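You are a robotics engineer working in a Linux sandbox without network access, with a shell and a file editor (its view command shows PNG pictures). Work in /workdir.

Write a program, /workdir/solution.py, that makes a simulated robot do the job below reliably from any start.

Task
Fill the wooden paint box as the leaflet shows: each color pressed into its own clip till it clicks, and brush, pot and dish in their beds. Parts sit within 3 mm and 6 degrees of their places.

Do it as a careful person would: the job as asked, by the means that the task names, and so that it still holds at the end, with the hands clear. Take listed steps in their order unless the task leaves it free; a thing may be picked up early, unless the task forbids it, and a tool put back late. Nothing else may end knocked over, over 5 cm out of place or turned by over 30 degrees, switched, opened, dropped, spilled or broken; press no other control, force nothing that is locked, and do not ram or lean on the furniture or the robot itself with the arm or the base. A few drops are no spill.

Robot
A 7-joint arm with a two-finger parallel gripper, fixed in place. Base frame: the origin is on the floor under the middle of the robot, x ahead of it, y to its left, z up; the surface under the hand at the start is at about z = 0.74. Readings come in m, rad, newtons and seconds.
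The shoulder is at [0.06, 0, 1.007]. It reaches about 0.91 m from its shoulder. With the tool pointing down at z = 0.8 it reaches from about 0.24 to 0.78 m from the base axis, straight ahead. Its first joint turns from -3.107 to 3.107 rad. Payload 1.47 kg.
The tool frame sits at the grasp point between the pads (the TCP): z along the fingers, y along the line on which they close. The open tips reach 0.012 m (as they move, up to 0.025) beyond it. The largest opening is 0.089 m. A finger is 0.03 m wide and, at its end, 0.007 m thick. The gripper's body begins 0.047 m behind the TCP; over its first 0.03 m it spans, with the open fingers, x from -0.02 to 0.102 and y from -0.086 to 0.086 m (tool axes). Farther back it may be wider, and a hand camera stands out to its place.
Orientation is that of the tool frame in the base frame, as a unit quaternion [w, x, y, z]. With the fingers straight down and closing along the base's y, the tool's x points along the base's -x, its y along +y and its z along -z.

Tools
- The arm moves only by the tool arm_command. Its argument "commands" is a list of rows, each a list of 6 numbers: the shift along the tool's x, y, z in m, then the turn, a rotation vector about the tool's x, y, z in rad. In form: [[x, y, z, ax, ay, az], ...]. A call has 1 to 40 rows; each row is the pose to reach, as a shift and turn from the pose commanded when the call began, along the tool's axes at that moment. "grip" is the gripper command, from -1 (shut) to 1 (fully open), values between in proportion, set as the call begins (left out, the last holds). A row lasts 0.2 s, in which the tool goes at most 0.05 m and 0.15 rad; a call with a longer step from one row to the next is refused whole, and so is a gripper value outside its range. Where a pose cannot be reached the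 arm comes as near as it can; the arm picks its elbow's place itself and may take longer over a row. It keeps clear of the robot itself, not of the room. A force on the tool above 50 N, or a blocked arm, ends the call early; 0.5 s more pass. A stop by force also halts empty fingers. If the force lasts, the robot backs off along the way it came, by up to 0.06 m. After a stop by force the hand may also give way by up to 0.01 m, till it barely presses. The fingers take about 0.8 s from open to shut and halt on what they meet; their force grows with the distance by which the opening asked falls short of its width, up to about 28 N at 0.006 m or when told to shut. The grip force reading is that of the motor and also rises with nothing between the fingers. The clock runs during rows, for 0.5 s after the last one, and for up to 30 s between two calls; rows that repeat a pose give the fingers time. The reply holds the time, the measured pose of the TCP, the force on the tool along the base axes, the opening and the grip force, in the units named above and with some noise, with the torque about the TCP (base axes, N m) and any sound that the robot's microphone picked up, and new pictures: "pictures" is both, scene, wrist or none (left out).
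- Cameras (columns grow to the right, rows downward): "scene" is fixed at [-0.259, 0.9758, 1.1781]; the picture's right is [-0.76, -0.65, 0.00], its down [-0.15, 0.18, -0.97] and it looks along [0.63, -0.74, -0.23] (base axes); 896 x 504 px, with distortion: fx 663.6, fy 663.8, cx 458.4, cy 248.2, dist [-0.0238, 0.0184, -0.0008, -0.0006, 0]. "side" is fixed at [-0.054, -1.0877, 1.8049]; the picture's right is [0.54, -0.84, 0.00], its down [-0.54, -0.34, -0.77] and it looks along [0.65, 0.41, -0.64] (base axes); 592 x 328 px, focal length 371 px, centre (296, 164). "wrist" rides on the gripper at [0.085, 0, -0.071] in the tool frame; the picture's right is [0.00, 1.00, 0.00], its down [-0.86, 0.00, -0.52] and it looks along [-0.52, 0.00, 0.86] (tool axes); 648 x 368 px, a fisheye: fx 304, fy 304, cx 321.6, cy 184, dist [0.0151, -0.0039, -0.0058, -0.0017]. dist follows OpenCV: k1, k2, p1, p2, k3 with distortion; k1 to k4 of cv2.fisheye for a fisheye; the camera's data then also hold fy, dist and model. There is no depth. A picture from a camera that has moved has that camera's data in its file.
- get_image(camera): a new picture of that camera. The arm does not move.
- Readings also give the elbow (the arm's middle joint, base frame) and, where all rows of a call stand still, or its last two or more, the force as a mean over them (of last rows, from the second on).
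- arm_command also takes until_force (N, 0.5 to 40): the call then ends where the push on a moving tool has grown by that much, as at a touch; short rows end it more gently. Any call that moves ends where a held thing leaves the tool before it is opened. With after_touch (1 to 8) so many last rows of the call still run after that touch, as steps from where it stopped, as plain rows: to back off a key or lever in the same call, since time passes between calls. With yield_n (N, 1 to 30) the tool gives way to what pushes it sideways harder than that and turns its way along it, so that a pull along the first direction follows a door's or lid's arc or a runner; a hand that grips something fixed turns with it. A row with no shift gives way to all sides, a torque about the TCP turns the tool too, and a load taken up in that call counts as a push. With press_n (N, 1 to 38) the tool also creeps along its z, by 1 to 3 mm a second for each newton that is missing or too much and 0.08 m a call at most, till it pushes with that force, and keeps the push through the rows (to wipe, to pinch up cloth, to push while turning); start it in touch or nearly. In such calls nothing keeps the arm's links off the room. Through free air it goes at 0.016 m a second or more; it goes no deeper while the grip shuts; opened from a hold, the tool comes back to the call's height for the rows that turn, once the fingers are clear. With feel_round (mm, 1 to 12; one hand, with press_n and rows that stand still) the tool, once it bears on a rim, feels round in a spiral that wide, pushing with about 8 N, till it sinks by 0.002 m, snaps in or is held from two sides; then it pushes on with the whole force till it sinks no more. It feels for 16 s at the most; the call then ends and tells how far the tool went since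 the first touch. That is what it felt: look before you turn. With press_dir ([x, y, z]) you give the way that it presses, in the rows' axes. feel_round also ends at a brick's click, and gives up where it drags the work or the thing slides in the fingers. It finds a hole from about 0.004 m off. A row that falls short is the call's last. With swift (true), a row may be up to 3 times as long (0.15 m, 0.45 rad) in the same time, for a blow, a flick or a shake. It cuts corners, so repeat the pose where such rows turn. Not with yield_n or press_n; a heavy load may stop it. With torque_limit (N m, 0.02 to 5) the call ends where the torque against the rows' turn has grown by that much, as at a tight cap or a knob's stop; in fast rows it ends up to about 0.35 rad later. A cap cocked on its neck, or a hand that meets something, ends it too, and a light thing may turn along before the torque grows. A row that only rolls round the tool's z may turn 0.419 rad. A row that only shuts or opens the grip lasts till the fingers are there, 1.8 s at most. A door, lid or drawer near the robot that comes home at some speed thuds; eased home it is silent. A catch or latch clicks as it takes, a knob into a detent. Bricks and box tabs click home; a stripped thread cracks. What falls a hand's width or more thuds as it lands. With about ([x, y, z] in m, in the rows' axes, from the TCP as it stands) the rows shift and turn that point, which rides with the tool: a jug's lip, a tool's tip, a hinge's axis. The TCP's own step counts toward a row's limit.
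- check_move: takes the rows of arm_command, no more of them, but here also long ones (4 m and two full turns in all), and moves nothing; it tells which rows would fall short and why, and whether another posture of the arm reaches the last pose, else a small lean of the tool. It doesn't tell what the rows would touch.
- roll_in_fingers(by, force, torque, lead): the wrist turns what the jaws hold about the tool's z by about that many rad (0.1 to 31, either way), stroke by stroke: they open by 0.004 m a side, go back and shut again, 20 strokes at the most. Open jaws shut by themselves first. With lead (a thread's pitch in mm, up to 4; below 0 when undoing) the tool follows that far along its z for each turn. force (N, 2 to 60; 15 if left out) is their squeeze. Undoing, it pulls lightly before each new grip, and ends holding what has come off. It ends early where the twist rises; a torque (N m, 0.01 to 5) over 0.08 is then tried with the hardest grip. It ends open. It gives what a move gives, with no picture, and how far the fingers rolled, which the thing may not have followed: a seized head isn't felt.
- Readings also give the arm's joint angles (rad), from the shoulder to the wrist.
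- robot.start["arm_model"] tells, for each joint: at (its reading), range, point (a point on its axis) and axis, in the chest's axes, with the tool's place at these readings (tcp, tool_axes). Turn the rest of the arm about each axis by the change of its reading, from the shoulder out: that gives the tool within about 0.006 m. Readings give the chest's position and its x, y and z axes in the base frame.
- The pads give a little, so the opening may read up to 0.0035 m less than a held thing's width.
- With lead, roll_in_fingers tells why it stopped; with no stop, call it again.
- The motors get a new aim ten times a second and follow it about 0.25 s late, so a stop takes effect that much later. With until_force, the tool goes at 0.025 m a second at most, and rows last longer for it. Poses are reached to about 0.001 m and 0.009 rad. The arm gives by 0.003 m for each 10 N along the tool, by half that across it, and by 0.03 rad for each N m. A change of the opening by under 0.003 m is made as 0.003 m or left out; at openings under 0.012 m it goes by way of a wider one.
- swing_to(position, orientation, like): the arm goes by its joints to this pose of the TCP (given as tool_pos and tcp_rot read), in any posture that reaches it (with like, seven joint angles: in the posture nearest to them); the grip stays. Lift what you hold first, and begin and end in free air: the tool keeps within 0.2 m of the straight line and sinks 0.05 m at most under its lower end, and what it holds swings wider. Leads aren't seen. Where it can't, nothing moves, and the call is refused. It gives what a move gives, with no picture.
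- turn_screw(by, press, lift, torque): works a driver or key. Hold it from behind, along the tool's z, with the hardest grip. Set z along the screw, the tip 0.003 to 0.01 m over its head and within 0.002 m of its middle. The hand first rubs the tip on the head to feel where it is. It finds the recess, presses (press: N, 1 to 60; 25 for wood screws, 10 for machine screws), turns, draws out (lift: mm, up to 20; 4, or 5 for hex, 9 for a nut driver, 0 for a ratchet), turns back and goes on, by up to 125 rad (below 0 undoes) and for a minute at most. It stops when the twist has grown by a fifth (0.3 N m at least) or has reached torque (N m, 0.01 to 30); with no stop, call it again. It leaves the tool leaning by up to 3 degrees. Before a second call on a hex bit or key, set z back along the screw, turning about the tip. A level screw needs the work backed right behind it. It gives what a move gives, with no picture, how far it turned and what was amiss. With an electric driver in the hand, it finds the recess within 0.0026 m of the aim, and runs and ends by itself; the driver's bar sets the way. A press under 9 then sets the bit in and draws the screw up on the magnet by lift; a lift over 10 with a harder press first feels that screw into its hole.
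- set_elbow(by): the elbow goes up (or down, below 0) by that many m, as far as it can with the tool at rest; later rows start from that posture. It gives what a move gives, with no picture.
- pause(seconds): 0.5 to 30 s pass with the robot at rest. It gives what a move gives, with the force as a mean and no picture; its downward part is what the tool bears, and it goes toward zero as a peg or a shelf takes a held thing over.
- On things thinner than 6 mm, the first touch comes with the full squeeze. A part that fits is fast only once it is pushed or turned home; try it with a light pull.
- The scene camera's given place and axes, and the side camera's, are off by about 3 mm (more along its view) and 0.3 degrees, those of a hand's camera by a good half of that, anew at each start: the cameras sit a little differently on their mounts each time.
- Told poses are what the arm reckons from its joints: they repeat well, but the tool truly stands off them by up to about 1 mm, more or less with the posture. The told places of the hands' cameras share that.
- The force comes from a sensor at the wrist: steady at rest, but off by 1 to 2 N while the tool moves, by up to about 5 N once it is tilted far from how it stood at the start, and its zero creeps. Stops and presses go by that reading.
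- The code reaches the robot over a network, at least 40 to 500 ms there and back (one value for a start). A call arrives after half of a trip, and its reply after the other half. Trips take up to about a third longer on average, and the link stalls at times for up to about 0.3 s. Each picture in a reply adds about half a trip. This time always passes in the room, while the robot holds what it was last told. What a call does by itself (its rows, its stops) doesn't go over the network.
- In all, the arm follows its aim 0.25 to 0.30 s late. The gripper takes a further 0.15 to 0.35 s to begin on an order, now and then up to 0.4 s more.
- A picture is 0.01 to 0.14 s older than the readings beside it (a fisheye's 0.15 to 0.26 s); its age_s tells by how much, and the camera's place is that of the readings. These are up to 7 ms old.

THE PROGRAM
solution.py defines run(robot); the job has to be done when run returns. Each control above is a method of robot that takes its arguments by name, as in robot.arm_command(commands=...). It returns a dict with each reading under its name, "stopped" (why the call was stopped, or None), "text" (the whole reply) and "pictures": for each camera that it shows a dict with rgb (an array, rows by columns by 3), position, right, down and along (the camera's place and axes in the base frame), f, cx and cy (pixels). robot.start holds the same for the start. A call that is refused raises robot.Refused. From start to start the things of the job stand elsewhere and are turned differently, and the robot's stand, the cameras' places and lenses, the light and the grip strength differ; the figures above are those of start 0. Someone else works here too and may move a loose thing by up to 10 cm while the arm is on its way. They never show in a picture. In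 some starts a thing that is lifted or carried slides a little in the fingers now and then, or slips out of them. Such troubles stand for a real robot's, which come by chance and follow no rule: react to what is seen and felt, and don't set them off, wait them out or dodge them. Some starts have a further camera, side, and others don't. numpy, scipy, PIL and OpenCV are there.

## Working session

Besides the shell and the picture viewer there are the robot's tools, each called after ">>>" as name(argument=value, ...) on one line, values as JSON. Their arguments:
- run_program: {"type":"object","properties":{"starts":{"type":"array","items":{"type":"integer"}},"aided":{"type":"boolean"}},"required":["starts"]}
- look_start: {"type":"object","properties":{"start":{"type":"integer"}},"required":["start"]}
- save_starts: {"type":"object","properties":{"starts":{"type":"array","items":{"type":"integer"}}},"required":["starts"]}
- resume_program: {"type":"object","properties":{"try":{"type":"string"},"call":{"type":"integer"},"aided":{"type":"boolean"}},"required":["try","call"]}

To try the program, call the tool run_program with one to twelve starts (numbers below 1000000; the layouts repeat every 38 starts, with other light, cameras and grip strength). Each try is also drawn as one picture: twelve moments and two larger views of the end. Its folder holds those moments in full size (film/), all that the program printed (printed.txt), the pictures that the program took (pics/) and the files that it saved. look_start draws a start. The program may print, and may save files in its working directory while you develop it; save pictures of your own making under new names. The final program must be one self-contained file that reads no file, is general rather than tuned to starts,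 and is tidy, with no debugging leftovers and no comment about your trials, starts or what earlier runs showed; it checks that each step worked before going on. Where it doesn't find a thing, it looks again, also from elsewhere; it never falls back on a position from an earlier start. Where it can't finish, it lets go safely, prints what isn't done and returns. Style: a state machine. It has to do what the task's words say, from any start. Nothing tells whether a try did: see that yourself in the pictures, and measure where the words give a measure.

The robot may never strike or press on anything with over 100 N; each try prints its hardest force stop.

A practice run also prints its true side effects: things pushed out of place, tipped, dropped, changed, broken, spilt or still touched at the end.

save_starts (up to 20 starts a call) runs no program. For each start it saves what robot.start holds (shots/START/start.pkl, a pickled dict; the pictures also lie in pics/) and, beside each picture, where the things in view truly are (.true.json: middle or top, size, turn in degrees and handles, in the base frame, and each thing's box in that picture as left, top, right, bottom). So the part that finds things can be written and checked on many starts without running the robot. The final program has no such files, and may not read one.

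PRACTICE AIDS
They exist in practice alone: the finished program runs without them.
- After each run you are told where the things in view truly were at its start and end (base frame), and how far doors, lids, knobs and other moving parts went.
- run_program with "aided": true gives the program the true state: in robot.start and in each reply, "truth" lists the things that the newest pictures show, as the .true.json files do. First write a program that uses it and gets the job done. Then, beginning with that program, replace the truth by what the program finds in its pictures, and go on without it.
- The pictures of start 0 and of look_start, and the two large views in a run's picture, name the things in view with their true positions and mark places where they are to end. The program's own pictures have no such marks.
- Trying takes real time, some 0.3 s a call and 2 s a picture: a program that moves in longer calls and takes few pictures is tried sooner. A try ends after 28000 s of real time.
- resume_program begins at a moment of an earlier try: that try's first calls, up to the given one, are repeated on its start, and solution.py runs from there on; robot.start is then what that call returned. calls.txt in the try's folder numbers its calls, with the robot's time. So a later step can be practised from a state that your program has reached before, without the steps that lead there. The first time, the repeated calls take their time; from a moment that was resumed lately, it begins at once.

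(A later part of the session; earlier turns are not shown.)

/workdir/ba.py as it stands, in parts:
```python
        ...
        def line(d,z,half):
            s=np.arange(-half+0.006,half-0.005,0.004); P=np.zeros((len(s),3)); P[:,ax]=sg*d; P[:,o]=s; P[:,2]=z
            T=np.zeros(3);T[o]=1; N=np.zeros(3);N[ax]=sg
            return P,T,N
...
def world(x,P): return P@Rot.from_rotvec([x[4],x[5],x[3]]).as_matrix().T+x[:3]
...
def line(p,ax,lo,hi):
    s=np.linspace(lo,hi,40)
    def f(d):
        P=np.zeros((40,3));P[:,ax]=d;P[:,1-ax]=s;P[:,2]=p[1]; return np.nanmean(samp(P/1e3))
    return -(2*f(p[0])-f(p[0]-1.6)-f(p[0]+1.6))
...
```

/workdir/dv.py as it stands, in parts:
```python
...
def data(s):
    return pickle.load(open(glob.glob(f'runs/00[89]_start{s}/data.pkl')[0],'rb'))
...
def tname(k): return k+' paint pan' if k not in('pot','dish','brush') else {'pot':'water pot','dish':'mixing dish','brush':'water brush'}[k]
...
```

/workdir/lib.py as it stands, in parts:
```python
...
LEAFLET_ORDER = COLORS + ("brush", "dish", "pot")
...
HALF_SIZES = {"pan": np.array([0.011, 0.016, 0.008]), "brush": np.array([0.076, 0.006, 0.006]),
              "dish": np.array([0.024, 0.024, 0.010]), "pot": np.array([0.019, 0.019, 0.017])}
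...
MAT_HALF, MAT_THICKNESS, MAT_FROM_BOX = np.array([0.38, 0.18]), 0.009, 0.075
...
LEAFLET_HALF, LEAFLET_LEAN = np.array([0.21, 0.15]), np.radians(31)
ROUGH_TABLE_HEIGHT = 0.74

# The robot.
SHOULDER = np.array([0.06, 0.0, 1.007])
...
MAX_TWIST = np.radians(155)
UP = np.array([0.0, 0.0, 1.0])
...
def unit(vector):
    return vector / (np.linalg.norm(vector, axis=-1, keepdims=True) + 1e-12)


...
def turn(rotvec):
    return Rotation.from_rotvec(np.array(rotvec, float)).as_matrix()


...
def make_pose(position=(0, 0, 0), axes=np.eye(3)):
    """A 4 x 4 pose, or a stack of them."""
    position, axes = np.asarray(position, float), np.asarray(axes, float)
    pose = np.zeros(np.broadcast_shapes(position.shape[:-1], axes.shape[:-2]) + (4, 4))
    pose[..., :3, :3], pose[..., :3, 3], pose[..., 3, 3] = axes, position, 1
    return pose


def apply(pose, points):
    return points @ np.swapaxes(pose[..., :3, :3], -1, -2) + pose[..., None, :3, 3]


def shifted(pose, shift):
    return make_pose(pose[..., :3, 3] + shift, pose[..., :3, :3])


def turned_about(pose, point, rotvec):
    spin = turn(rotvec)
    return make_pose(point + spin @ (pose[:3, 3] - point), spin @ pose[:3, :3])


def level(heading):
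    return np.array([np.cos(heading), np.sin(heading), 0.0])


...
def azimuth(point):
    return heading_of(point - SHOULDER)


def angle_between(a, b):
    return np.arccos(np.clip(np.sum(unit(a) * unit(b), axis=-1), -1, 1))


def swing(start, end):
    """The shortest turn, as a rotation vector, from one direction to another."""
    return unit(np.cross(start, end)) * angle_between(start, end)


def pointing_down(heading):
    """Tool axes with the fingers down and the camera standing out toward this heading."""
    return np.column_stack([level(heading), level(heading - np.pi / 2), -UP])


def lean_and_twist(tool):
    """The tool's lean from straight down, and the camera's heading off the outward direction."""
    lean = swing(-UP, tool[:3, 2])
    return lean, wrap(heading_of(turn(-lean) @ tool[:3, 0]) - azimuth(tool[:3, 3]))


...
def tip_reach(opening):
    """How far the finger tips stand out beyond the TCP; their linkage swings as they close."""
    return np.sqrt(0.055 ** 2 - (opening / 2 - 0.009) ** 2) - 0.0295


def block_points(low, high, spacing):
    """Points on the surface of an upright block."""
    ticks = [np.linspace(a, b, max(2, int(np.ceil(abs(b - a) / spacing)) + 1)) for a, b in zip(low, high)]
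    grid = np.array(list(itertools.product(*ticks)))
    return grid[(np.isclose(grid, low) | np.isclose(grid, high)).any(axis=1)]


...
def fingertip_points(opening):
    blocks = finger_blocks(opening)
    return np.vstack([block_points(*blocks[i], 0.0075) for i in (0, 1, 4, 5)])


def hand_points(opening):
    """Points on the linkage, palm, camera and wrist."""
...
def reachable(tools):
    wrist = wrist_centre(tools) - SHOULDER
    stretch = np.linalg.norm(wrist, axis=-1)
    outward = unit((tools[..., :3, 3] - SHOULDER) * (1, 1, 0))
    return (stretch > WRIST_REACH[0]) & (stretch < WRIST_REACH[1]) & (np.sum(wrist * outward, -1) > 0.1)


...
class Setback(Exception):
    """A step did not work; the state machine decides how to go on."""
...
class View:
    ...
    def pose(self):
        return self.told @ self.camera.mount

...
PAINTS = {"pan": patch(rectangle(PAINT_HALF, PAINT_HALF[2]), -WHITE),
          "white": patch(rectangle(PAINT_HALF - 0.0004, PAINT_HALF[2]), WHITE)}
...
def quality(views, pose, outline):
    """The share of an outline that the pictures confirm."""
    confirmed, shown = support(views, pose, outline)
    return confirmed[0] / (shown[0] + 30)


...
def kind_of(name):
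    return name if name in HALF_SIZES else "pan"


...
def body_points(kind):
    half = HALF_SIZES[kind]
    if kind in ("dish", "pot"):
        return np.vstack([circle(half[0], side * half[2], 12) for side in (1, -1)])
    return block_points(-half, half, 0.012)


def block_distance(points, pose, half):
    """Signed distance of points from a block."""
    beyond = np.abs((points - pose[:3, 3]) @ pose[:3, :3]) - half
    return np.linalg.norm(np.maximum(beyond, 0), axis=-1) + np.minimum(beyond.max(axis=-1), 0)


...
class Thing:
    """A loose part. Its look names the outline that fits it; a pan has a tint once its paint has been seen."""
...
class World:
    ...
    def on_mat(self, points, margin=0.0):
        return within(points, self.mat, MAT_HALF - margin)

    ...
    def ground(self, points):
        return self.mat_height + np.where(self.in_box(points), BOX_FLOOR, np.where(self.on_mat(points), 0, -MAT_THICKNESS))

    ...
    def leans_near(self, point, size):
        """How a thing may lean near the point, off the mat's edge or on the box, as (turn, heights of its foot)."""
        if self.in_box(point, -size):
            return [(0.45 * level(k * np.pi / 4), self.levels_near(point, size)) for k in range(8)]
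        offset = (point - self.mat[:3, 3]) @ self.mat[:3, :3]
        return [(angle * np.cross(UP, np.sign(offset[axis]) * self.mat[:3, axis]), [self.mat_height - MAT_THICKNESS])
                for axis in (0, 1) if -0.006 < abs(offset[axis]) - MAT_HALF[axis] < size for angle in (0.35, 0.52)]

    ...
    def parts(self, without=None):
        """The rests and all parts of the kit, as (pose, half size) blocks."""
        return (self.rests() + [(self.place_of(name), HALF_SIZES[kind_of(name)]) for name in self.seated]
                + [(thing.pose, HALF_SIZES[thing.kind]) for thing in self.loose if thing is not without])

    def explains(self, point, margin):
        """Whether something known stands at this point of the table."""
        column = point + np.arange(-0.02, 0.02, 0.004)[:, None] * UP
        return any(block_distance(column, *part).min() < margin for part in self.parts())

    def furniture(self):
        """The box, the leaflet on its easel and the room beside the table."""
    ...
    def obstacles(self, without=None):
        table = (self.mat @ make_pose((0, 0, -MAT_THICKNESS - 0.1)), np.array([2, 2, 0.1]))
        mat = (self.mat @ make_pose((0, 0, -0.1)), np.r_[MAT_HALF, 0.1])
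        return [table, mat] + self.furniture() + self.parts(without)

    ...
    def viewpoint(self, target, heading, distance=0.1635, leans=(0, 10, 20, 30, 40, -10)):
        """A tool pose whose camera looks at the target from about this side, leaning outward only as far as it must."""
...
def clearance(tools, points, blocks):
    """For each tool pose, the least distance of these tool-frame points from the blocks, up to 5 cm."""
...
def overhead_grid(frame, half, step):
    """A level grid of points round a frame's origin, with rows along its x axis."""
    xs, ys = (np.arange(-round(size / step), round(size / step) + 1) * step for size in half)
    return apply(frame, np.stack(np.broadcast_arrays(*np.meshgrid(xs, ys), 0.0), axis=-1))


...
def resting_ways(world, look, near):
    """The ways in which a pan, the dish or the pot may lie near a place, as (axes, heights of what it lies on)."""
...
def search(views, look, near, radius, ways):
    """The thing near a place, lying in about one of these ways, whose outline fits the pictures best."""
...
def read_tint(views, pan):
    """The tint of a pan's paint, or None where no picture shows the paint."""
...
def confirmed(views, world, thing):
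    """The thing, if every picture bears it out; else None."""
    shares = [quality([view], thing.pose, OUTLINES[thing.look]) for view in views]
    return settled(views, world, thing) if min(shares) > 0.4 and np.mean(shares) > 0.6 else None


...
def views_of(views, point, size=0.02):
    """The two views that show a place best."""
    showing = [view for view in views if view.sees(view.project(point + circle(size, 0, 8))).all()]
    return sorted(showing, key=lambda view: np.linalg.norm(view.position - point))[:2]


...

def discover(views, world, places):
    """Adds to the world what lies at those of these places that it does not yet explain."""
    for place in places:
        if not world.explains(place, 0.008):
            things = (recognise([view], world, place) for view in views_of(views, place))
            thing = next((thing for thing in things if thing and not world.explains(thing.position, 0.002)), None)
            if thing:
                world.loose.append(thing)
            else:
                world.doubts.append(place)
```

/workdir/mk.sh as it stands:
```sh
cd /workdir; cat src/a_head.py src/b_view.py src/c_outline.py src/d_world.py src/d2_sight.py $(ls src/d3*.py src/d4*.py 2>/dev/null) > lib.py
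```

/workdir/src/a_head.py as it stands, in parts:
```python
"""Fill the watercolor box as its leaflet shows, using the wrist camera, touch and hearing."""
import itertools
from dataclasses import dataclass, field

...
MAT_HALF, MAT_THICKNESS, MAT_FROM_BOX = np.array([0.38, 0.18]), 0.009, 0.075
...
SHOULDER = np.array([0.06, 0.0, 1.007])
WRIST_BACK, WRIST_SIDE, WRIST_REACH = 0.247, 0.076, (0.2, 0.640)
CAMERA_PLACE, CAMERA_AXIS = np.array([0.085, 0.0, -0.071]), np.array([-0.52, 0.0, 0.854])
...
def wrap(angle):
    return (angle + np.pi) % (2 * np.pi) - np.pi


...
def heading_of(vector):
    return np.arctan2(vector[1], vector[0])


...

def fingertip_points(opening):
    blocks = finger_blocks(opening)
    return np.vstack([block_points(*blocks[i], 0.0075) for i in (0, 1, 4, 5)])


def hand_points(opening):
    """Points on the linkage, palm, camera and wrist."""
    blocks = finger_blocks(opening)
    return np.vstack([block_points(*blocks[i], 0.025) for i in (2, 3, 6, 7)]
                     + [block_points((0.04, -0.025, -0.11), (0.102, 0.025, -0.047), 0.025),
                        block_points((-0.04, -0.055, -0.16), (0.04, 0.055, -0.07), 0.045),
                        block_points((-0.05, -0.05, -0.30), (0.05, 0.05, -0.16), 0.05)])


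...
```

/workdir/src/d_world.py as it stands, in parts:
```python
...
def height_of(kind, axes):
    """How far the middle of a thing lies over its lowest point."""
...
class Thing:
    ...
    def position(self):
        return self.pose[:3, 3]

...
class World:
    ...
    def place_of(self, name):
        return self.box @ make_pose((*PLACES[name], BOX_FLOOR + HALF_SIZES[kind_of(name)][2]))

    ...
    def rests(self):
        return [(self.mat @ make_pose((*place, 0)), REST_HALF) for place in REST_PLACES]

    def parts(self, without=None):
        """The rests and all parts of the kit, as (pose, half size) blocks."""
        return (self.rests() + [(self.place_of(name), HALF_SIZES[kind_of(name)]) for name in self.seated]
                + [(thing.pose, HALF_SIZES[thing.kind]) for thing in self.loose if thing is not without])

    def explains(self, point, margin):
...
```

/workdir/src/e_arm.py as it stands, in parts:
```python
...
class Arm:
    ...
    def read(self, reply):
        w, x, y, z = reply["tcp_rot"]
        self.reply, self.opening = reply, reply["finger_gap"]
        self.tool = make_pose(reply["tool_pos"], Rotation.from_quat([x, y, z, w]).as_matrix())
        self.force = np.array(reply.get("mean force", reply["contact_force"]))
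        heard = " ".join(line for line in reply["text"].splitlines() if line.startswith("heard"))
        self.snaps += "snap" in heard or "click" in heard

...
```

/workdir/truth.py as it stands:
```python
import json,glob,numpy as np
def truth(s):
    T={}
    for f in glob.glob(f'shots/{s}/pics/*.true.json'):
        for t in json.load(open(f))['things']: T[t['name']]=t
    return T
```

View /workdir/v/a.png

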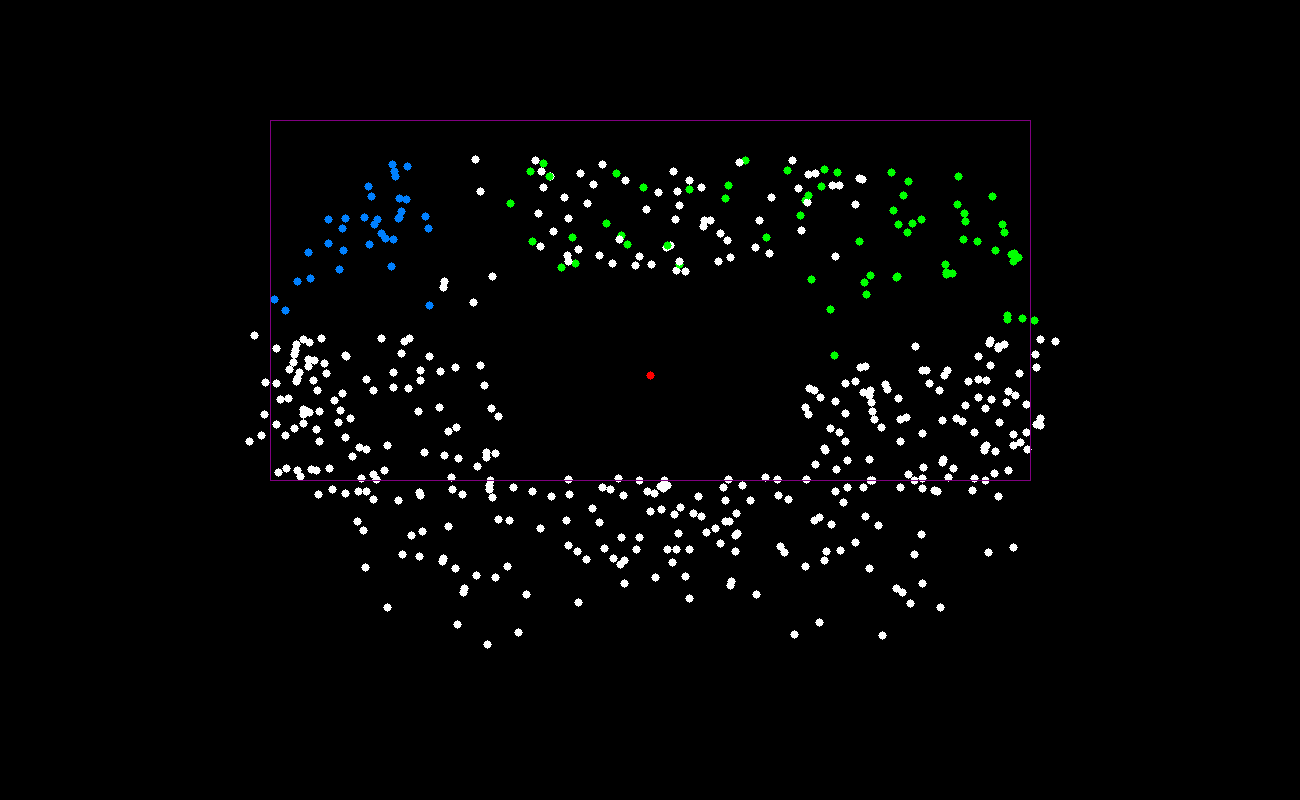

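```bash
cd /workdir; python - <<'E'
p='/workdir/src/d3_things.py'
s=open(p).read()
a=s.index('def discover')
s=s[:a]+'''def discover(views, world, places):
    """Adds the plainly colored pans at these places to the world; other unexplained places become doubts."""
    for place in places:
        if world.explains(place, 0.008) or any(np.linalg.norm(place - doubt) < 0.03 for doubt in world.doubts):
            continue
        for view in views_of(views, place):
            pan = search([view], "pan", place, 0.01, resting_ways(world, "pan", place))
            pan.tint = read_tint([view], pan)
            if (pan.tint is not None and quality([view], pan.pose, PAINTS["pan"]) > 0.65 and pan.tilt < FALLEN
                    and confirmed([view], world, pan) and not world.explains(pan.position, 0.002)):
                world.loose.append(pan)
                break
        else:
            world.doubts.append(place)
    world.doubts = [doubt for doubt in world.doubts if not world.explains(doubt, 0.008)]
'''
open(p,'w').write(s)
p='/workdir/src/a_head.py'
s=open(p).read()
s=s.replace('''ROUGH_TABLE_HEIGHT = 0.74
''','''ROUGH_TABLE_HEIGHT = 0.74
FALLEN = np.radians(55)
''')
open(p,'w').write(s)
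E
cat > src/d4_grasp.py <<'E'


# ---------------------------------------------------------------- planning how to take and set down a thing

# The plain grasp, with which a thing fits its place: how far the tips reach below its middle, and how far the
# fingers stand aside so that they pass the pan that is already in the next clip.
PLAIN_SINK = {"pan": 0.001, "brush": 0.003, "dish": -0.001, "pot": -0.005}
PLAIN_ASIDE = {"pan": 0.0025, "brush": 0.0, "dish": 0.0, "pot": 0.0}
APPROACH = 0.035


@dataclass
class Grasp:
    """Where the tool closes on a thing, how wide that is, how far the fingers open, and whence they come."""
    tool: np.ndarray
    width: float
    opening: float
    plain: bool

    @property
    def retreat(self):
        closing, along = self.tool[:3, 1], self.tool[:3, 2]
        return APPROACH * unit(unit(UP - closing[2] * closing) - along)


def closing_lines(thing):
    """The directions in which the fingers may close on a thing, with its width there and a cost."""
    axes, half = thing.pose[:3, :3], HALF_SIZES[thing.kind]
    if thing.kind == "pan":
        lines = [(axes[:, axis], 2 * half[axis], cost) for axis, cost in ((1, 0), (0, 0.15), (2, 3))]
    elif thing.kind == "brush":
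        lines = [(axes @ (0, np.cos(roll), np.sin(roll)), 2 * half[1], abs(roll)) for roll in (0, -0.15, 0.15, -0.3, 0.3)]
    else:
        lines = [(axes @ level(heading), 2 * half[0], 0) for heading in np.radians(np.arange(0, 180, 15))]
    return [(side * line, width, cost + abs(line[2])) for line, width, cost in lines if abs(line[2]) < 0.55
            for side in (1, -1)]


def pad_contact(thing, tools, closing, width):
    """For each tool pose, how deep inside the pads' borders the best-held point of a thing's flank lies."""
    half, local = HALF_SIZES[thing.kind], closing @ thing.pose[:3, :3]
    if thing.kind == "pan":
        reach = (half - 0.003) * (np.abs(local) < 0.5)
    else:
        reach = (half - 0.003) * ((1, 0, 0) if thing.kind == "brush" else (0, 0, 1))
    flank = np.unique(block_points(-reach, reach, 0.003), axis=0)
    held = apply(np.linalg.inv(tools) @ thing.pose, np.vstack([flank, flank / 2]))
    return np.minimum(0.015 - np.abs(held[..., 0]), tip_reach(width) - held[..., 2]).max(axis=-1)


def grasp_choices(thing):
    """Grasps within the arm's reach as (cost, tool pose, width, plain), the cheapest first."""
    sink, aside, choices = PLAIN_SINK[thing.kind], PLAIN_ASIDE[thing.kind], []
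    offsets = (0, 0.02, -0.02, 0.04, -0.04, 0.058, -0.058) if thing.kind == "brush" else (0, 0.005, -0.005, 0.01, -0.01)
    pitch, raised, offset = np.array(list(itertools.product(
        np.radians(np.arange(-60, 61, 10)), (0, -0.004, 0.002, 0.004, 0.006, 0.009), offsets))).T
    for closing, width, cost in closing_lines(thing):
        upright = thing.tilt < 0.14 and cost < 0.14
        down = -thing.pose[:3, 2] if upright else unit(closing[2] * closing - UP)
        along = turn(pitch[:, None] * closing) @ down
        across = np.cross(closing, along)
        slide = offset[:, None] * (thing.pose[:3, 0] if thing.kind == "brush" else across)
        places = thing.position + slide + aside * across + (sink - raised - tip_reach(width))[:, None] * along
        tools = make_pose(places, np.stack(np.broadcast_arrays(across, closing, along), axis=-1))
        contact = pad_contact(thing, tools, closing, width)
        plain = upright & (pitch == 0) & (raised == 0) & (offset == 0)
        costs = cost + ~plain + np.abs(pitch) + 10 * np.abs(offset) + 150 * np.maximum(0.006 - contact, 0)
        for k in np.flatnonzero(reachable(tools) & (contact > 0.0018)):
            choices.append((costs[k], tools[k], width, plain[k]))
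    return sorted(choices, key=lambda choice: choice[0])


def grasps(world, thing, failed):
    """Yields grasps that keep clear of everything else, the best first. Those like a failed one come late."""
    others = world.obstacles(without=thing)
    choices, rated = grasp_choices(thing), []
    for first in range(0, len(choices), 60):
        for cost, tool, width, plain in choices[first:first + 60]:
            twist = lean_and_twist(tool)[1]
            if abs(twist) < MAX_TWIST:
                cost += 0.03 * abs(twist + np.pi / 2) + 1.5 * sum(alike(tool, other) for other in failed)
                rated += rate_grasp(thing, others, tool, width, plain, cost)
        rated.sort(key=lambda pair: pair[0])
        bound = choices[first + 60][0] if first + 60 < len(choices) else np.inf
        while rated and rated[0][0] <= bound:
            yield rated.pop(0)[1]


def alike(tool, other):
    return np.linalg.norm(tool[:3, 3] - other[:3, 3]) < 0.02 and np.abs(tool - other)[:3, :3].max() < 0.3


def rate_grasp(thing, others, tool, width, plain, cost):
    """The grasp with its cost, raised for a narrow passage, in a list; or an empty list."""
    grasp = Grasp(tool, width, width + 0.011, plain)
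    way = [shifted(tool, share * grasp.retreat) for share in (0, 0.3, 0.6, 1)]
    if not reachable(way[-1]) or clearance(way[:1], fingertip_points(width), others)[0] < 0.0008:
        return []
    if clearance(way, hand_points(grasp.opening), others + [(thing.pose, HALF_SIZES[thing.kind])]).min() < 0.006:
        return []
    for grasp.opening, extra in ((width + 0.011, 0), (width + 0.005, 0.4)):
        gap = min(clearance(way, fingertip_points(opening), others).min() for opening in (width, grasp.opening))
        if gap > 0.0008:
            return [(cost + extra + 300 * max(0.0028 - gap, 0), grasp)]
    return []


def squared_up(held, kind):
    """A thing's pose in the tool frame once the closing pads have centred and aligned it."""
    held = shifted(held, (0, -held[1, 3], 0))
    if kind == "pan":
        face = held[:3, np.argmax(np.abs(held[1, :3]))]
        return turned_about(held, held[:3, 3], swing(face, (0, np.sign(face[1]), 0)))
    axis = held[:3, 0 if kind == "brush" else 2]
    return turned_about(held, held[:3, 3], swing(axis, axis * (1, 0, 1)))


def release_attitudes(kind, held, width):
    """Tool attitudes over level ground from which a held thing settles upright, or at least nearer to it.

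    Each comes with the TCP's height at the first touch. The fingers close along the base's y.
    """
    load = apply(held, body_points(kind))
    upward = held[:3, 2]
    if kind == "brush":
        upright = np.arctan(held[2, 0] / held[0, 0])
        pitches = [upright]
    elif abs(upward[1]) > 0.5:
        pitches = [0.0]
    else:
        upright = np.arctan2(-upward[0], -upward[2]) * -1
        pitches = [upright - np.sign(upright) * short for short in (0, 0.26, 0.5)]
        if abs(upright) > 2.0:
            pitches = [upright - np.sign(upright) * (np.pi / 2 + short) for short in (0, 0.2)]
    attitudes = []
    for pitch in pitches:
        axes = pointing_down(0) @ turn((0, pitch, 0))
        thing, tips, hand = (-(points @ axes[2]).min() for points in (load, fingertip_points(width), hand_points(width)))
        if abs(pitch) < 1.15 and tips < thing + 0.003 and hand < thing - 0.012:
            attitudes.append((axes, max(thing, tips)))
    return attitudes


def free_places(world, thing):
    """Level places with room round them, the handiest first."""
    grid = overhead_grid(world.mat @ make_pose((0, -0.08, 0)), (0.44, 0.24), 0.02).reshape(-1, 3)
    size = HALF_SIZES[thing.kind].max()
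    blocks = world.furniture() + world.parts(without=thing) + [(make_pose(doubt), np.full(3, 0.02)) for doubt in world.doubts]
    room = np.min([block_distance(grid, *block) for block in blocks], axis=0) - size
    reach = np.linalg.norm((grid - SHOULDER)[:, :2], axis=1)
    even = world.on_mat(grid, size + 0.015) | ~world.on_mat(grid, -size - 0.025)
    costs = (np.linalg.norm(grid - thing.position, axis=1) + 8 * np.maximum(0.05 - room, 0)
             + 2 * np.maximum(np.abs(reach - 0.48) - 0.1, 0))
    grid[:, 2] = world.ground(grid)
    return [grid[k] for k in np.argsort(costs) if even[k] and room[k] > 0.012 and 0.3 < reach[k] < 0.66]


def plan_set_down(world, thing, held, width, tool):
    """The tool pose at which a held thing, or a finger, touches a free place; or None."""
    load = apply(held, body_points(thing.kind))
    others = world.furniture() + world.parts(without=thing)
    for axes, height in release_attitudes(thing.kind, held, width):
        for place in free_places(world, thing)[:25]:
            goals = []
            for heading in np.radians(np.arange(0, 360, 20)):
                spun = turn(heading * UP) @ axes
                goal = make_pose(place + height * UP - (spun @ held[:3, 3]) * (1, 1, 0), spun)
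                twist = lean_and_twist(goal)[1]
                if abs(twist) < MAX_TWIST - 0.4 and reachable(goal):
                    goals.append((0.2 * abs(twist - lean_and_twist(tool)[1]) - spun[:, 2] @ level(azimuth(place)), goal))
            for _, goal in sorted(goals, key=lambda pair: pair[0])[:6]:
                points = (load, fingertip_points(width + 0.012), hand_points(width + 0.012))
                if min(clearance([goal], part, others)[0] for part in points) > 0.015:
                    return goal
    return None


def plan_grasp(world, thing, failed):
    """A plain grasp, or else one with which the thing can be set down within easy reach of a plain one."""
    for grasp in itertools.islice(grasps(world, thing, failed), 400):
        held = squared_up(np.linalg.inv(grasp.tool) @ thing.pose, thing.kind)
        if grasp.plain or plan_set_down(world, thing, held, grasp.width, grasp.tool) is not None:
            return grasp
    raise Setback("no room to take it")
E
sh mk.sh
cat > t_plan.py <<'E'
from lib import *
from truth import truth
from dv import tname,data
import time,sys
def world_of(s):
    T=truth(s) if s!=1 else data(1)[9]['truth']
    if 'wooden paint box' not in T: return None,None
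    b=np.array(T['wooden paint box']['centre'])-[0,0,0.01]
    box=make_pose(b,turn((0,0,-np.pi/2))); W=World(box,box@make_pose((0,MAT_FROM_BOX,0))); N={}
    for k in LEAFLET_ORDER:
        t=T[tname(k)]; R=turn(np.radians(t['yaw'])*UP); p=np.array(t['centre']); kind=kind_of(k)
        if kind=='brush':
            p[2]=max(p[2],0.755)
        elif t['tilt']>80: R=R@turn((0,np.pi/2,0))
        elif t['tilt']>3:
            L=W.leans_near(p,0.03)[0][0]; R=turn(unit(L)*np.radians(t['tilt']))@R
        N[k]=Thing(kind,make_pose(p,R)); W.loose.append(N[k])
    return W,N
if __name__=='__main__':
  for s in map(int,sys.argv[1:]):
    W,N=world_of(s)
    if W is None: continue
    o=[];t0=time.time()
    for k in LEAFLET_ORDER:
        th=N[k]; r=np.linalg.norm((th.position-SHOULDER)[:2])
        vp=[W.viewpoint(th.position,azimuth(th.position)+a) is not None for a in(np.pi/2,-np.pi/2)]
        if not all(vp): o.append(f'{k}:NOVIEW{vp}')
        try:
            g=plan_grasp(W,th,[])
            if not g.plain:
                held=squared_up(np.linalg.inv(g.tool)@th.pose,th.kind); d=plan_set_down(W,th,held,g.width,g.tool)
                o.append(f'{k}(r{r:.2f},t{np.degrees(th.tilt):.0f})w{g.width*1e3:.0f}+{(g.opening-g.width)*1e3:.0f} lean{np.degrees(angle_between(g.tool[:3,2],-UP)):.0f}>{np.degrees(angle_between(d[:3,2],-UP)):.0f}/t{np.degrees(angle_between((d@held)[:3,2],UP)):.0f} c{pad_contact(th,g.tool[None],g.tool[:3,1],g.width)[0]*1e3:.0f}')
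        except Setback: o.append(f'{k}(r{r:.2f},t{np.degrees(th.tilt):.0f}) FAIL')
        W.loose.remove(th); W.seated.append(k)
    print(s,round(time.time()-t0),' | '.join(o),flush=True)
E
export OMP_NUM_THREADS=1 OPENBLAS_NUM_THREADS=1; (timeout 550 python t_plan.py $(seq 0 18) > /tmp/o1 2>&1 & timeout 550 python t_plan.py $(seq 19 37) > /tmp/o2 2>&1; wait); cat /tmp/o1 /tmp/o2
```

```text
0 3 brush(r0.69,t0)w12+11 lean0>0/t0 c3
1 4 yellow(r0.37,t90)w16+11 lean0>0/t90 c7 | red(r0.44,t24)w22+11 lean0>24/t0 c7 | brown(r0.64,t21)w22+11 lean8>19/t0 c6 | grey(r0.44,t29)w32+11 lean21>21/t0 c8 | brush(r0.74,t0)w12+11 lean10>10/t0 c3
3 3 red(r0.40,t21)w22+11 lean7>20/t0 c7 | black(r0.37,t0)w32+11 lean0>0/t0 c10 | brush(r0.76,t0)w12+11 lean20>20/t0 c3
4 3 orange(r0.27,t0)w32+11 lean0>0/t0 c6 | purple(r0.68,t0)w22+11 lean0>0/t0 c6 | blue(r0.73,t0)w32+11 lean10>10/t0 c7 | teal(r0.46,t31)w22+11 lean1>31/t0 c9 | black(r0.54,t22)w32+11 lean15>16/t0 c8 | brush(r0.81,t0)w12+11 lean20>20/t0 c5
5 4 yellow(r0.44,t26)w22+11 lean11>24/t0 c8 | pink(r0.73,t0)w32+11 lean10>10/t0 c7 | black(r0.62,t23)w22+11 lean5>22/t0 c7 | brush(r0.78,t0)w12+11 lean10>10/t0 c3
6 4 orange(r0.35,t90)w32+11 lean0>61/t29 c7 | purple(r0.67,t0)w32+11 lean0>0/t0 c6 | brush(r0.74,t0)w12+11 lean30>30/t0 c3
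7 4 
8 4 white(r0.26,t0)w32+11 lean20>20/t0 c6 | teal(r0.37,t23)w32+11 lean17>16/t0 c8 | black(r0.36,t25)w22+11 lean8>24/t0 c7 | brush(r0.73,t0)w12+11 lean0>0/t0 c3
9 4 purple(r0.72,t0)w32+11 lean10>10/t0 c7 | teal(r0.42,t90)w32+11 lean0>61/t29 c9 | brush(r0.65,t0)w12+11 lean0>0/t0 c3 | dish(r0.74,t0)w48+11 lean10>10/t0 c10
10 4 white(r0.42,t27)w22+11 lean3>27/t0 c7 | brown(r0.52,t28)w32+11 lean2>28/t0 c7 | brush(r0.77,t0)w12+11 lean10>10/t0 c3
11 4 yellow(r0.62,t29)w32+11 lean17>24/t0 c7 | black(r0.41,t0)w22+11 lean0>0/t0 c6 | brush(r0.74,t0)w12+11 lean10>10/t0 c3
12 4 pink(r0.77,t0)w32+11 lean20>20/t0 c6 | teal(r0.43,t30)w22+11 lean8>29/t0 c8 | grey(r0.36,t22)w22+11 lean3>22/t0 c6 | black(r0.46,t21)w32+11 lean17>13/t0 c8 | brush(r0.82,t0)w12+11 lean20>20/t0 c3
13 3 yellow(r0.40,t21)w32+11 lean14>16/t0 c6 | green(r0.24,t0)w32+11 lean20>20/t0 c6 | brush(r0.73,t0)w12+11 lean10>10/t0 c3
14 4 blue(r0.73,t0)w32+11 lean10>10/t0 c7 | black(r0.34,t0)w22+11 lean0>0/t0 c6 | brush(r0.74,t0)w12+11 lean10>10/t0 c3
16 4 white(r0.50,t20)w22+11 lean7>19/t0 c7 | purple(r0.74,t0)w32+11 lean10>10/t0 c7 | brush(r0.74,t0)w12+11 lean10>10/t0 c3 | dish(r0.69,t23)w48+11 lean2>23/t0 c9
17 4 white(r0.44,t28)w22+11 lean4>28/t0 c10 | yellow(r0.74,t0)w22+11 lean10>10/t0 c7 | purple(r0.72,t0)w32+11 lean20>20/t0 c6 | brush(r0.83,t0)w12+11 lean40>40/t0 c4 | dish(r0.74,t0)w48+11 lean10>10/t0 c10
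18 3 white(r0.55,t22)w22+11 lean2>22/t0 c6 | yellow(r0.64,t22)w22+11 lean8>20/t0 c7 | green(r0.38,t17)w32+11 lean11>13/t0 c8 | black(r0.74,t0)w32+11 lean10>10/t0 c7 | brush(r0.75,t0)w12+11 lean10>10/t0 c3
19 3 orange(r0.41,t17)w32+11 lean11>13/t0 c8 | red(r0.64,t21)w22+11 lean9>19/t0 c7 | purple(r0.74,t0)w32+11 lean10>10/t0 c7 | blue(r0.72,t0)w32+11 lean0>0/t0 c10 | brush(r0.76,t0)w12+11 lean10>10/t0 c3 | dish(r0.72,t0)w48+11 lean0>0/t0 c10
20 3 brush(r0.74,t0)w12+11 lean10>10/t0 c3
21 3 white(r0.56,t21)w22+11 lean7>20/t0 c7 | brown(r0.42,t27)w22+11 lean10>25/t0 c7 | brush(r0.73,t0)w12+11 lean20>20/t0 c6 | dish(r0.74,t0)w48+11 lean10>10/t0 c10 | pot(r0.73,t0)w38+11 lean10>10/t0 c7
22 4 orange(r0.44,t21)w22+11 lean4>21/t0 c8 | purple(r0.74,t0)w22+11 lean10>10/t0 c7 | green(r0.58,t28)w22+11 lean6>27/t0 c8 | brown(r0.46,t24)w32+11 lean19>14/t0 c7 | brush(r0.82,t0)w12+11 lean30>30/t0 c3
23 3 pink(r0.75,t29)w22+11 lean21>33/t0 c7 | teal(r0.53,t29)w22+11 lean10>28/t0 c7
24 4 black(r0.38,t30)w32+11 lean10>28/t0 c7
25 4 white(r0.43,t0)w32+11 lean0>0/t0 c10 | pink(r0.77,t0)w32+11 lean20>20/t0 c6 | blue(r0.82,t0)w32+11 lean40>40/t0 c6 | brush(r0.85,t0)w12+11 lean30>30/t0 c3
26 4 pink(r0.36,t21)w22+11 lean1>21/t0 c6 | brown(r0.50,t18)w22+11 lean8>16/t0 c7 | grey(r0.26,t0)w32+11 lean10>10/t0 c7 | black(r0.42,t28)w22+11 lean13>25/t0 c8 | brush(r0.75,t0) FAIL
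27 4 yellow(r0.49,t22)w22+11 lean1>22/t0 c7 | brown(r0.43,t20)w22+11 lean2>20/t0 c7 | dish(r0.72,t0)w48+11 lean0>0/t0 c10
28 3 white(r0.40,t29)w22+11 lean1>29/t0 c10 | red(r0.50,t20)w22+11 lean4>20/t0 c6
29 3 yellow(r0.78,t0)w32+11 lean20>20/t0 c6 | pink(r0.42,t0)w32+11 lean0>0/t0 c10 | green(r0.36,t24)w22+11 lean7>23/t0 c7 | brush(r0.83,t0) FAIL
30 4 red(r0.50,t24)w22+11 lean11>21/t0 c7 | teal(r0.36,t20)w32+11 lean16>12/t0 c7 | grey(r0.26,t0)w32+11 lean0>0/t0 c6 | brush(r0.82,t0) FAIL | pot(r0.75,t0)w38+11 lean10>10/t0 c7
32 3 orange(r0.77,t22)w22+11 lean35>42/t0 c6 | blue(r0.69,t0)w32+11 lean0>0/t0 c10 | black(r0.35,t25)w32+11 lean17>19/t0 c7 | dish(r0.81,t0)w48+11 lean20>20/t0 c6
34 4 orange(r0.40,t90)w32+11 lean0>61/t29 c7 | red(r0.72,t90)w32+11 lean30>30/t90 c4 | purple(r0.76,t0)w32+11 lean10>10/t0 c7 | black(r0.72,t0)w32+11 lean0>0/t0 c10 | brush(r0.82,t0)w12+11 lean40>40/t0 c5
35 5 pink(r0.45,t36)w32+11 lean12>19/t15 c9 | blue(r0.69,t0)w22+11 lean0>0/t0 c6 | teal(r0.25,t0)w32+11 lean20>20/t0 c6 | black(r0.41,t21)w32+11 lean10>18/t0 c8 | brush(r0.78,t0)w12+11 lean40>40/t0 c4
36 4 yellow(r0.53,t23)w32+11 lean12>20/t0 c6 | pink(r0.79,t30)w32+11 lean23>33/t15 c6 | purple(r0.75,t0)w22+11 lean10>10/t0 c8 | blue(r0.72,t0)w32+11 lean10>10/t0 c7 | grey(r0.49,t24)w22+11 lean10>22/t0 c8 | black(r0.71,t0)w32+11 lean0>0/t0 c10 | brush(r0.80,t0)w12+11 lean20>20/t0 c3 | pot(r0.71,t0)w38+11 lean0>0/t0 c10
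37 4 teal(r0.55,t90)w32+11 lean0>61/t29 c7 | green(r0.47,t23)w32+11 lean18>14/t0 c7 | black(r0.75,t0)w32+11 lean10>10/t0 c7 | brush(r0.79,t0) FAIL
```

```bash
cd /workdir; sed -i 's/WRIST_REACH = 0.247, 0.076, (0.2, 0.640)/WRIST_REACH = 0.247, 0.076, (0.15, 0.640)/' src/a_head.py; sh mk.sh; cat > /tmp/st.py <<'E'
import sys; sys.path.insert(0,'/workdir')
from t_plan import *
ims=[]
for s in range(38):
    W,N=world_of(s)
    if W is None: continue
    b=N['brush']; r=np.linalg.norm((b.position-SHOULDER)[:2])
    ends=[b.position+k*0.076*b.pose[:3,0] for k in(-1,1)]
    a=np.degrees(wrap(heading_of(b.pose[:3,0])-azimuth(b.position)))
    if min(np.linalg.norm((e-SHOULDER)[:2]) for e in ends)>0.72: print(s,round(r,3),round(a),[round(np.linalg.norm((e-SHOULDER)[:2]),3) for e in ends],[((e-W.mat[:3,3])@W.mat[:3,:3])[:2].round(3) for e in ends],truth(s)['water brush']['centre'][2])
E
python /tmp/st.py; grep -rn "check_move" --include=*.py . | head; ls runs/002_start1 runs/004_start0; head -c 1500 runs/002_start1/printed.txt
```

```text
3 0.762 125 [np.float64(0.808), np.float64(0.72)] [array([-0.361,  0.076]), array([-0.391, -0.074])] 0.755
4 0.807 26 [np.float64(0.739), np.float64(0.876)] [array([-0.272,  0.02 ]), array([-0.412,  0.076])] 0.758
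5 0.776 136 [np.float64(0.833), np.float64(0.723)] [array([-0.241,  0.135]), array([-0.273, -0.013])] 0.755
6 0.74 -105 [np.float64(0.764), np.float64(0.724)] [array([-0.325,  0.085]), array([-0.177,  0.119])] 0.755
12 0.818 159 [np.float64(0.889), np.float64(0.747)] [array([-0.334,  0.12 ]), array([-0.278, -0.02 ])] 0.755
17 0.834 -139 [np.float64(0.892), np.float64(0.778)] [array([-0.327,  0.154]), array([-0.185,  0.102])] 0.755
22 0.818 -38 [np.float64(0.76), np.float64(0.88)] [array([-0.309,  0.005]), array([-0.299,  0.157])] 0.755
25 0.846 8 [np.float64(0.771), np.float64(0.921)] [array([-0.199,  0.026]), array([-0.305,  0.136])] 0.755
26 0.752 -102 [np.float64(0.772), np.float64(0.74)] [array([-0.332,  0.12 ]), array([-0.184,  0.152])] 0.755
29 0.829 92 [np.float64(0.835), np.float64(0.83)] [array([-0.229,  0.134]), array([-0.341,  0.032])] 0.755
30 0.82 114 [np.float64(0.854), np.float64(0.793)] [array([-0.244,  0.18 ]), array([-0.32 ,  0.048])] 0.755
34 0.824 145 [np.float64(0.887), np.float64(0.763)] [array([-0.274,  0.179]), array([-0.284,  0.027])] 0.76
35 0.782 -64 [np.float64(0.752), np.float64(0.817)] [array([-0.388, -0.082]), array([-0.342,  0.062])] 0.755
36 0.803 156 [np.float64(0.873), np.float64(0.735)] [array([-0.352,  0.097]), array([-0.328, -0.053])] 0.755
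37 0.789 -107 [np.float64(0.814), np.float64(0.77)] [array([-0.344,  0.055]), array([-0.202,  0.107])] 0.755
runs/002_start1:
pics

runs/004_start0:
calls.txt
film
film.png
looks.pkl
pics
printed.txt
solution.pyhead: cannot open 'runs/002_start1/printed.txt' for reading: No such file or directory
```

```bash
cd /workdir; python - <<'E'
p='/workdir/src/d4_grasp.py'
s=open(p).read()
a=s.index('def closing_lines'); b=s.index('def release_attitudes')
s=s[:a]+'''def closing_lines(thing):
    """The directions in which the fingers may close on a thing, with its width there and a cost.

    The brush may also be taken askew, so that it swings into line as the fingers close.
    """
    axes, half = thing.pose[:3, :3], HALF_SIZES[thing.kind]
    if thing.kind == "pan":
        lines = [(axes[:, axis], 2 * half[axis], cost) for axis, cost in ((1, 0), (0, 0.15), (2, 3))]
    elif thing.kind == "brush":
        lines = [(axes @ turn((0, 0, skew)) @ turn((roll, 0, 0))[:, 1], 2 * half[1], abs(roll) + 2.5 * abs(skew))
                 for roll in (0, -0.12, 0.12, -0.24, 0.24) for skew in np.radians(np.arange(-60, 61, 15))]
    else:
        lines = [(axes @ level(heading), 2 * half[0], 0) for heading in np.radians(np.arange(0, 180, 15))]
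    return [(side * line, width, cost + abs(line[2])) for line, width, cost in lines if abs(line[2]) < 0.55
            for side in (1, -1)]


def squared_up(held, kind):
    """A thing's pose in the tool frame once the closing pads have centred and aligned it."""
    pivot = held[:3, 3]
    if kind == "pan":
        face = held[:3, np.argmax(np.abs(held[1, :3]))]
        spin = swing(face, (0, np.sign(face[1]), 0))
    else:
        axis = held[:3, 0 if kind == "brush" else 2]
        spin = swing(axis, axis * (1, 0, 1))
        if kind == "brush":
            pivot = pivot + axis * (axis @ ((0, 0, tip_reach(0)) - pivot))
    return shifted(turned_about(held, pivot, spin), (0, -pivot[1], 0))


def pad_contact(thing, tools, closing, width):
    """For each tool pose, how deep inside the pads' borders the best-held point of a thing's flank lies."""
    half = HALF_SIZES[thing.kind]
    if thing.kind == "pan":
        reach = (half - 0.003) * (np.abs(closing @ thing.pose[:3, :3]) < 0.5)
    else:
        reach = (half - 0.003) * ((1, 0, 0) if thing.kind == "brush" else (0, 0, 1))
    held = apply(np.linalg.inv(tools) @ thing.pose, np.unique(block_points(-reach, reach, 0.002), axis=0))
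    return np.minimum(0.015 - np.abs(held[..., 0]), tip_reach(width) - held[..., 2]).max(axis=-1)


def grasp_choices(thing):
    """Grasps within the arm's reach as (cost, tool pose, width, plain), the cheapest first."""
    is_brush, choices = thing.kind == "brush", []
    offsets = (0, 0.02, -0.02, 0.04, -0.04, 0.058, -0.058) if is_brush else (0, 0.005, -0.005, 0.01, -0.01)
    pitch, raised, offset = np.array(list(itertools.product(
        np.radians(np.arange(-60, 61, 10)), (0, -0.004, 0.002, 0.004, 0.006, 0.009), offsets))).T
    for closing, width, cost in closing_lines(thing):
        square = thing.tilt < 0.14 and cost < 0.1
        along = turn(pitch[:, None] * closing) @ (-thing.pose[:3, 2] if square else unit(closing[2] * closing - UP))
        across = np.cross(closing, along)
        slide = offset[:, None] * (thing.pose[:3, 0] if is_brush else across) + PLAIN_ASIDE[thing.kind] * across
        places = thing.position + slide + (PLAIN_SINK[thing.kind] - raised - tip_reach(width))[:, None] * along
        tools = make_pose(places, np.stack(np.broadcast_arrays(across, closing, along), axis=-1))
        contact = pad_contact(thing, tools, closing, width)
        plain = square & (pitch == 0) & (raised == 0) & (np.abs(offset) < (0.03 if is_brush else 0.001))
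        costs = cost + ~plain + np.abs(pitch) + 10 * np.abs(offset) + 150 * np.maximum(0.006 - contact, 0)
        lowest = apply(tools, fingertip_points(width)[::3])[..., 2].min(axis=-1)
        foot = thing.position[2] - height_of(thing.kind, thing.pose[:3, :3]) - MAT_THICKNESS
        for k in np.flatnonzero(reachable(tools) & (contact > 0.0018) & (lowest > foot)):
            choices.append((costs[k], tools[k], width, plain[k]))
    return sorted(choices, key=lambda choice: choice[0])


def grasps(world, thing, failed):
    """Yields grasps that keep clear of everything else, the best first. Those like a failed one come late."""
    waiting = []
    for cost, tool, width, plain in grasp_choices(thing):
        while waiting and waiting[0][0] <= cost:
            yield waiting.pop(0)[1]
        twist = lean_and_twist(tool)[1]
        grasp = Grasp(tool, width, width + 0.011, plain)
        cost += 0.03 * abs(twist + np.pi / 2) + 1.5 * sum(alike(tool, other) for other in failed)
        cost += passage_cost(world, thing, grasp) if abs(twist) < MAX_TWIST else np.inf
        if cost < np.inf:
            waiting = sorted(waiting + [(cost, grasp)], key=lambda pair: pair[0])
    yield from (grasp for _, grasp in waiting)


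def alike(tool, other):
    return np.linalg.norm(tool[:3, 3] - other[:3, 3]) < 0.02 and np.abs(tool - other)[:3, :3].max() < 0.3


def passage_cost(world, thing, grasp):
    """What the narrowness of a grasp's way in costs, infinite where it is blocked. Fits the opening to the room."""
    others, cost, span = world.obstacles(without=thing), 0.0, grasp.width
    way = [shifted(grasp.tool, share * grasp.retreat) for share in (0, 0.3, 0.6, 1)]
    if not reachable(way[-1]) or clearance(way[:1], fingertip_points(grasp.width), others)[0] < LEAST_GAP:
        return np.inf
    skew = np.arcsin(abs(grasp.tool[:3, 1] @ thing.pose[:3, 0])) if thing.kind == "brush" else 0
    if skew > 0.1:
        span = grasp.width / np.cos(skew) + 0.025 * np.tan(skew)
        swung = grasp.tool @ squared_up(np.linalg.inv(grasp.tool) @ thing.pose, thing.kind)
        ends = [apply(pose, body_points(thing.kind)) for pose in (thing.pose, swung)]
        swept = np.vstack([ends[0] + share * (ends[1] - ends[0]) for share in (0.25, 0.5, 0.75, 1)])
        if clearance([np.eye(4)], swept, world.furniture() + world.kit(without=thing))[0] < 0.004:
            return np.inf
        cost += 1.5 * (clearance([np.eye(4)], swept, world.rests())[0] < 0)
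    for grasp.opening, extra in ((span + 0.011, 0), (span + 0.005, 0.4)):
        gap = min(clearance(way, fingertip_points(opening), others).min() for opening in (grasp.width, grasp.opening))
        blocks = others + [(thing.pose, HALF_SIZES[thing.kind])]
        if gap > LEAST_GAP and clearance(way, hand_points(grasp.opening), blocks).min() > 0.006:
            return cost + extra + 300 * max(0.0028 - gap, 0)
    return np.inf


'''+s[b:]
s=s.replace('APPROACH = 0.035\n','APPROACH, LEAST_GAP = 0.035, 0.0008\n')
s=s.replace('upright = np.arctan2(-upward[0], -upward[2]) * -1','upright = np.arctan2(upward[0], -upward[2])')
open(p,'w').write(s)
p='/workdir/src/d_world.py'
s=open(p).read()
s=s.replace('''    def parts(self, without=None):
        """The rests and all parts of the kit, as (pose, half size) blocks."""
        return (self.rests() + [(self.place_of(name), HALF_SIZES[kind_of(name)]) for name in self.seated]
                + [(thing.pose, HALF_SIZES[thing.kind]) for thing in self.loose if thing is not without])
''','''    def kit(self, without=None):
        """The seated and the loose things, as (pose, half size) blocks."""
        return ([(self.place_of(name), HALF_SIZES[kind_of(name)]) for name in self.seated]
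                + [(thing.pose, HALF_SIZES[thing.kind]) for thing in self.loose if thing is not without])

    def parts(self, without=None):
        return self.rests() + self.kit(without)
''')
open(p,'w').write(s)
p='/workdir/src/a_head.py'
s=open(p).read()
s=s.replace('import itertools\n','import functools\nimport itertools\nfrom collections import Counter\n')
s=s.replace('def fingertip_points','@functools.lru_cache(64)\ndef fingertip_points').replace('def hand_points','@functools.lru_cache(64)\ndef hand_points')
open(p,'w').write(s)
E
sh mk.sh
sed -i "s/o.append(f'{k}(r{r:.2f},t{np.degrees(th.tilt):.0f})w/if k=='brush' or np.degrees(th.tilt)<1: o.append(f'{k}(r{r:.2f},t{np.degrees(th.tilt):.0f})w/" t_plan.py
export OMP_NUM_THREADS=1 OPENBLAS_NUM_THREADS=1; (timeout 550 python t_plan.py $(seq 0 18) > /tmp/o1 2>&1 & timeout 550 python t_plan.py $(seq 19 37) > /tmp/o2 2>&1; wait); cat /tmp/o1 /tmp/o2 | sed -E 's/\| [a-z]+\(r0.7[2-9],t0\)w(32|48|38)\+11 lean[12]0>[12]0\/t0 c[0-9]+//g'
```

```text
0 1 brush(r0.69,t0)w12+11 lean0>0/t0 c3
1 1 brush(r0.74,t0)w12+11 lean10>10/t0 c3
3 1 black(r0.37,t0)w32+11 lean0>0/t0 c10 | brush(r0.76,t0)w12+11 lean20>20/t0 c3
4 1 purple(r0.68,t0)w22+11 lean0>0/t0 c6  | brush(r0.81,t0)w12+11 lean20>20/t0 c5
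5 1 pink(r0.73,t0)w32+11 lean10>10/t0 c7 | brush(r0.78,t0)w12+11 lean10>10/t0 c3
6 1 purple(r0.67,t0)w32+11 lean0>0/t0 c6 | brush(r0.74,t0)w12+5 lean7>0/t7 c3
7 1 
8 1 
9 1 purple(r0.72,t0)w32+11 lean10>10/t0 c7 | brush(r0.65,t0)w12+11 lean0>0/t0 c3 
10 1 brush(r0.77,t0)w12+11 lean10>10/t0 c3
11 1 black(r0.41,t0)w22+11 lean0>0/t0 c6 | brush(r0.74,t0)w12+11 lean10>10/t0 c3
12 1 pink(r0.77,t0)w32+11 lean20>20/t0 c6 | brush(r0.82,t0)w12+11 lean20>20/t0 c3
13 1 brush(r0.73,t0)w12+11 lean10>10/t0 c3
14 1 blue(r0.73,t0)w32+11 lean10>10/t0 c7 | black(r0.34,t0)w22+11 lean0>0/t0 c6 | brush(r0.74,t0)w12+11 lean10>10/t0 c3
16 1 purple(r0.74,t0)w32+11 lean10>10/t0 c7 | brush(r0.74,t0)w12+11 lean10>10/t0 c3
17 1 yellow(r0.74,t0)w22+11 lean10>10/t0 c7  | brush(r0.83,t0)w12+11 lean30>30/t0 c3 
18 1 black(r0.74,t0)w32+11 lean10>10/t0 c7 | brush(r0.75,t0)w12+11 lean10>10/t0 c3
19 1 purple(r0.74,t0)w32+11 lean10>10/t0 c7 | blue(r0.72,t0)w32+11 lean0>0/t0 c10 | brush(r0.76,t0)w12+11 lean10>10/t0 c3 | dish(r0.72,t0)w48+11 lean0>0/t0 c10
20 1 brush(r0.74,t0)w12+11 lean10>10/t0 c3
21 1 brush(r0.73,t0)w12+11 lean20>20/t0 c6  
22 1 purple(r0.74,t0)w22+11 lean10>10/t0 c7 | brush(r0.82,t0)w12+11 lean30>30/t0 c4
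23 1 
24 1 
25 1 white(r0.43,t0)w32+11 lean0>0/t0 c10  | blue(r0.82,t0)w32+11 lean40>40/t0 c6 | brush(r0.85,t0)w12+11 lean30>30/t0 c4
26 1 brush(r0.75,t0)w12+18 lean20>20/t0 c3
27 1 dish(r0.72,t0)w48+11 lean0>0/t0 c10
28 1 
29 3 yellow(r0.78,t0)w32+11 lean20>20/t0 c6 | pink(r0.42,t0)w32+11 lean0>0/t0 c10 | brush(r0.83,t0)w12+66 lean40>40/t0 c3
30 2 brush(r0.82,t0)w12+18 lean40>40/t0 c3 
32 1 blue(r0.69,t0)w32+11 lean0>0/t0 c10 | dish(r0.81,t0)w48+11 lean20>20/t0 c6
34 1 purple(r0.76,t0)w32+11 lean10>10/t0 c7 | black(r0.72,t0)w32+11 lean0>0/t0 c10 | brush(r0.82,t0)w12+11 lean40>40/t0 c5
35 2 blue(r0.69,t0)w22+11 lean0>0/t0 c6 | brush(r0.78,t0)w12+18 lean30>30/t0 c3
36 1 purple(r0.75,t0)w22+11 lean10>10/t0 c8  | black(r0.71,t0)w32+11 lean0>0/t0 c10 | brush(r0.80,t0)w12+11 lean20>20/t0 c3 | pot(r0.71,t0)w38+11 lean0>0/t0 c10
37 2 black(r0.75,t0)w32+11 lean10>10/t0 c7 | brush(r0.79,t0)w12+18 lean40>40/t0 c3
```

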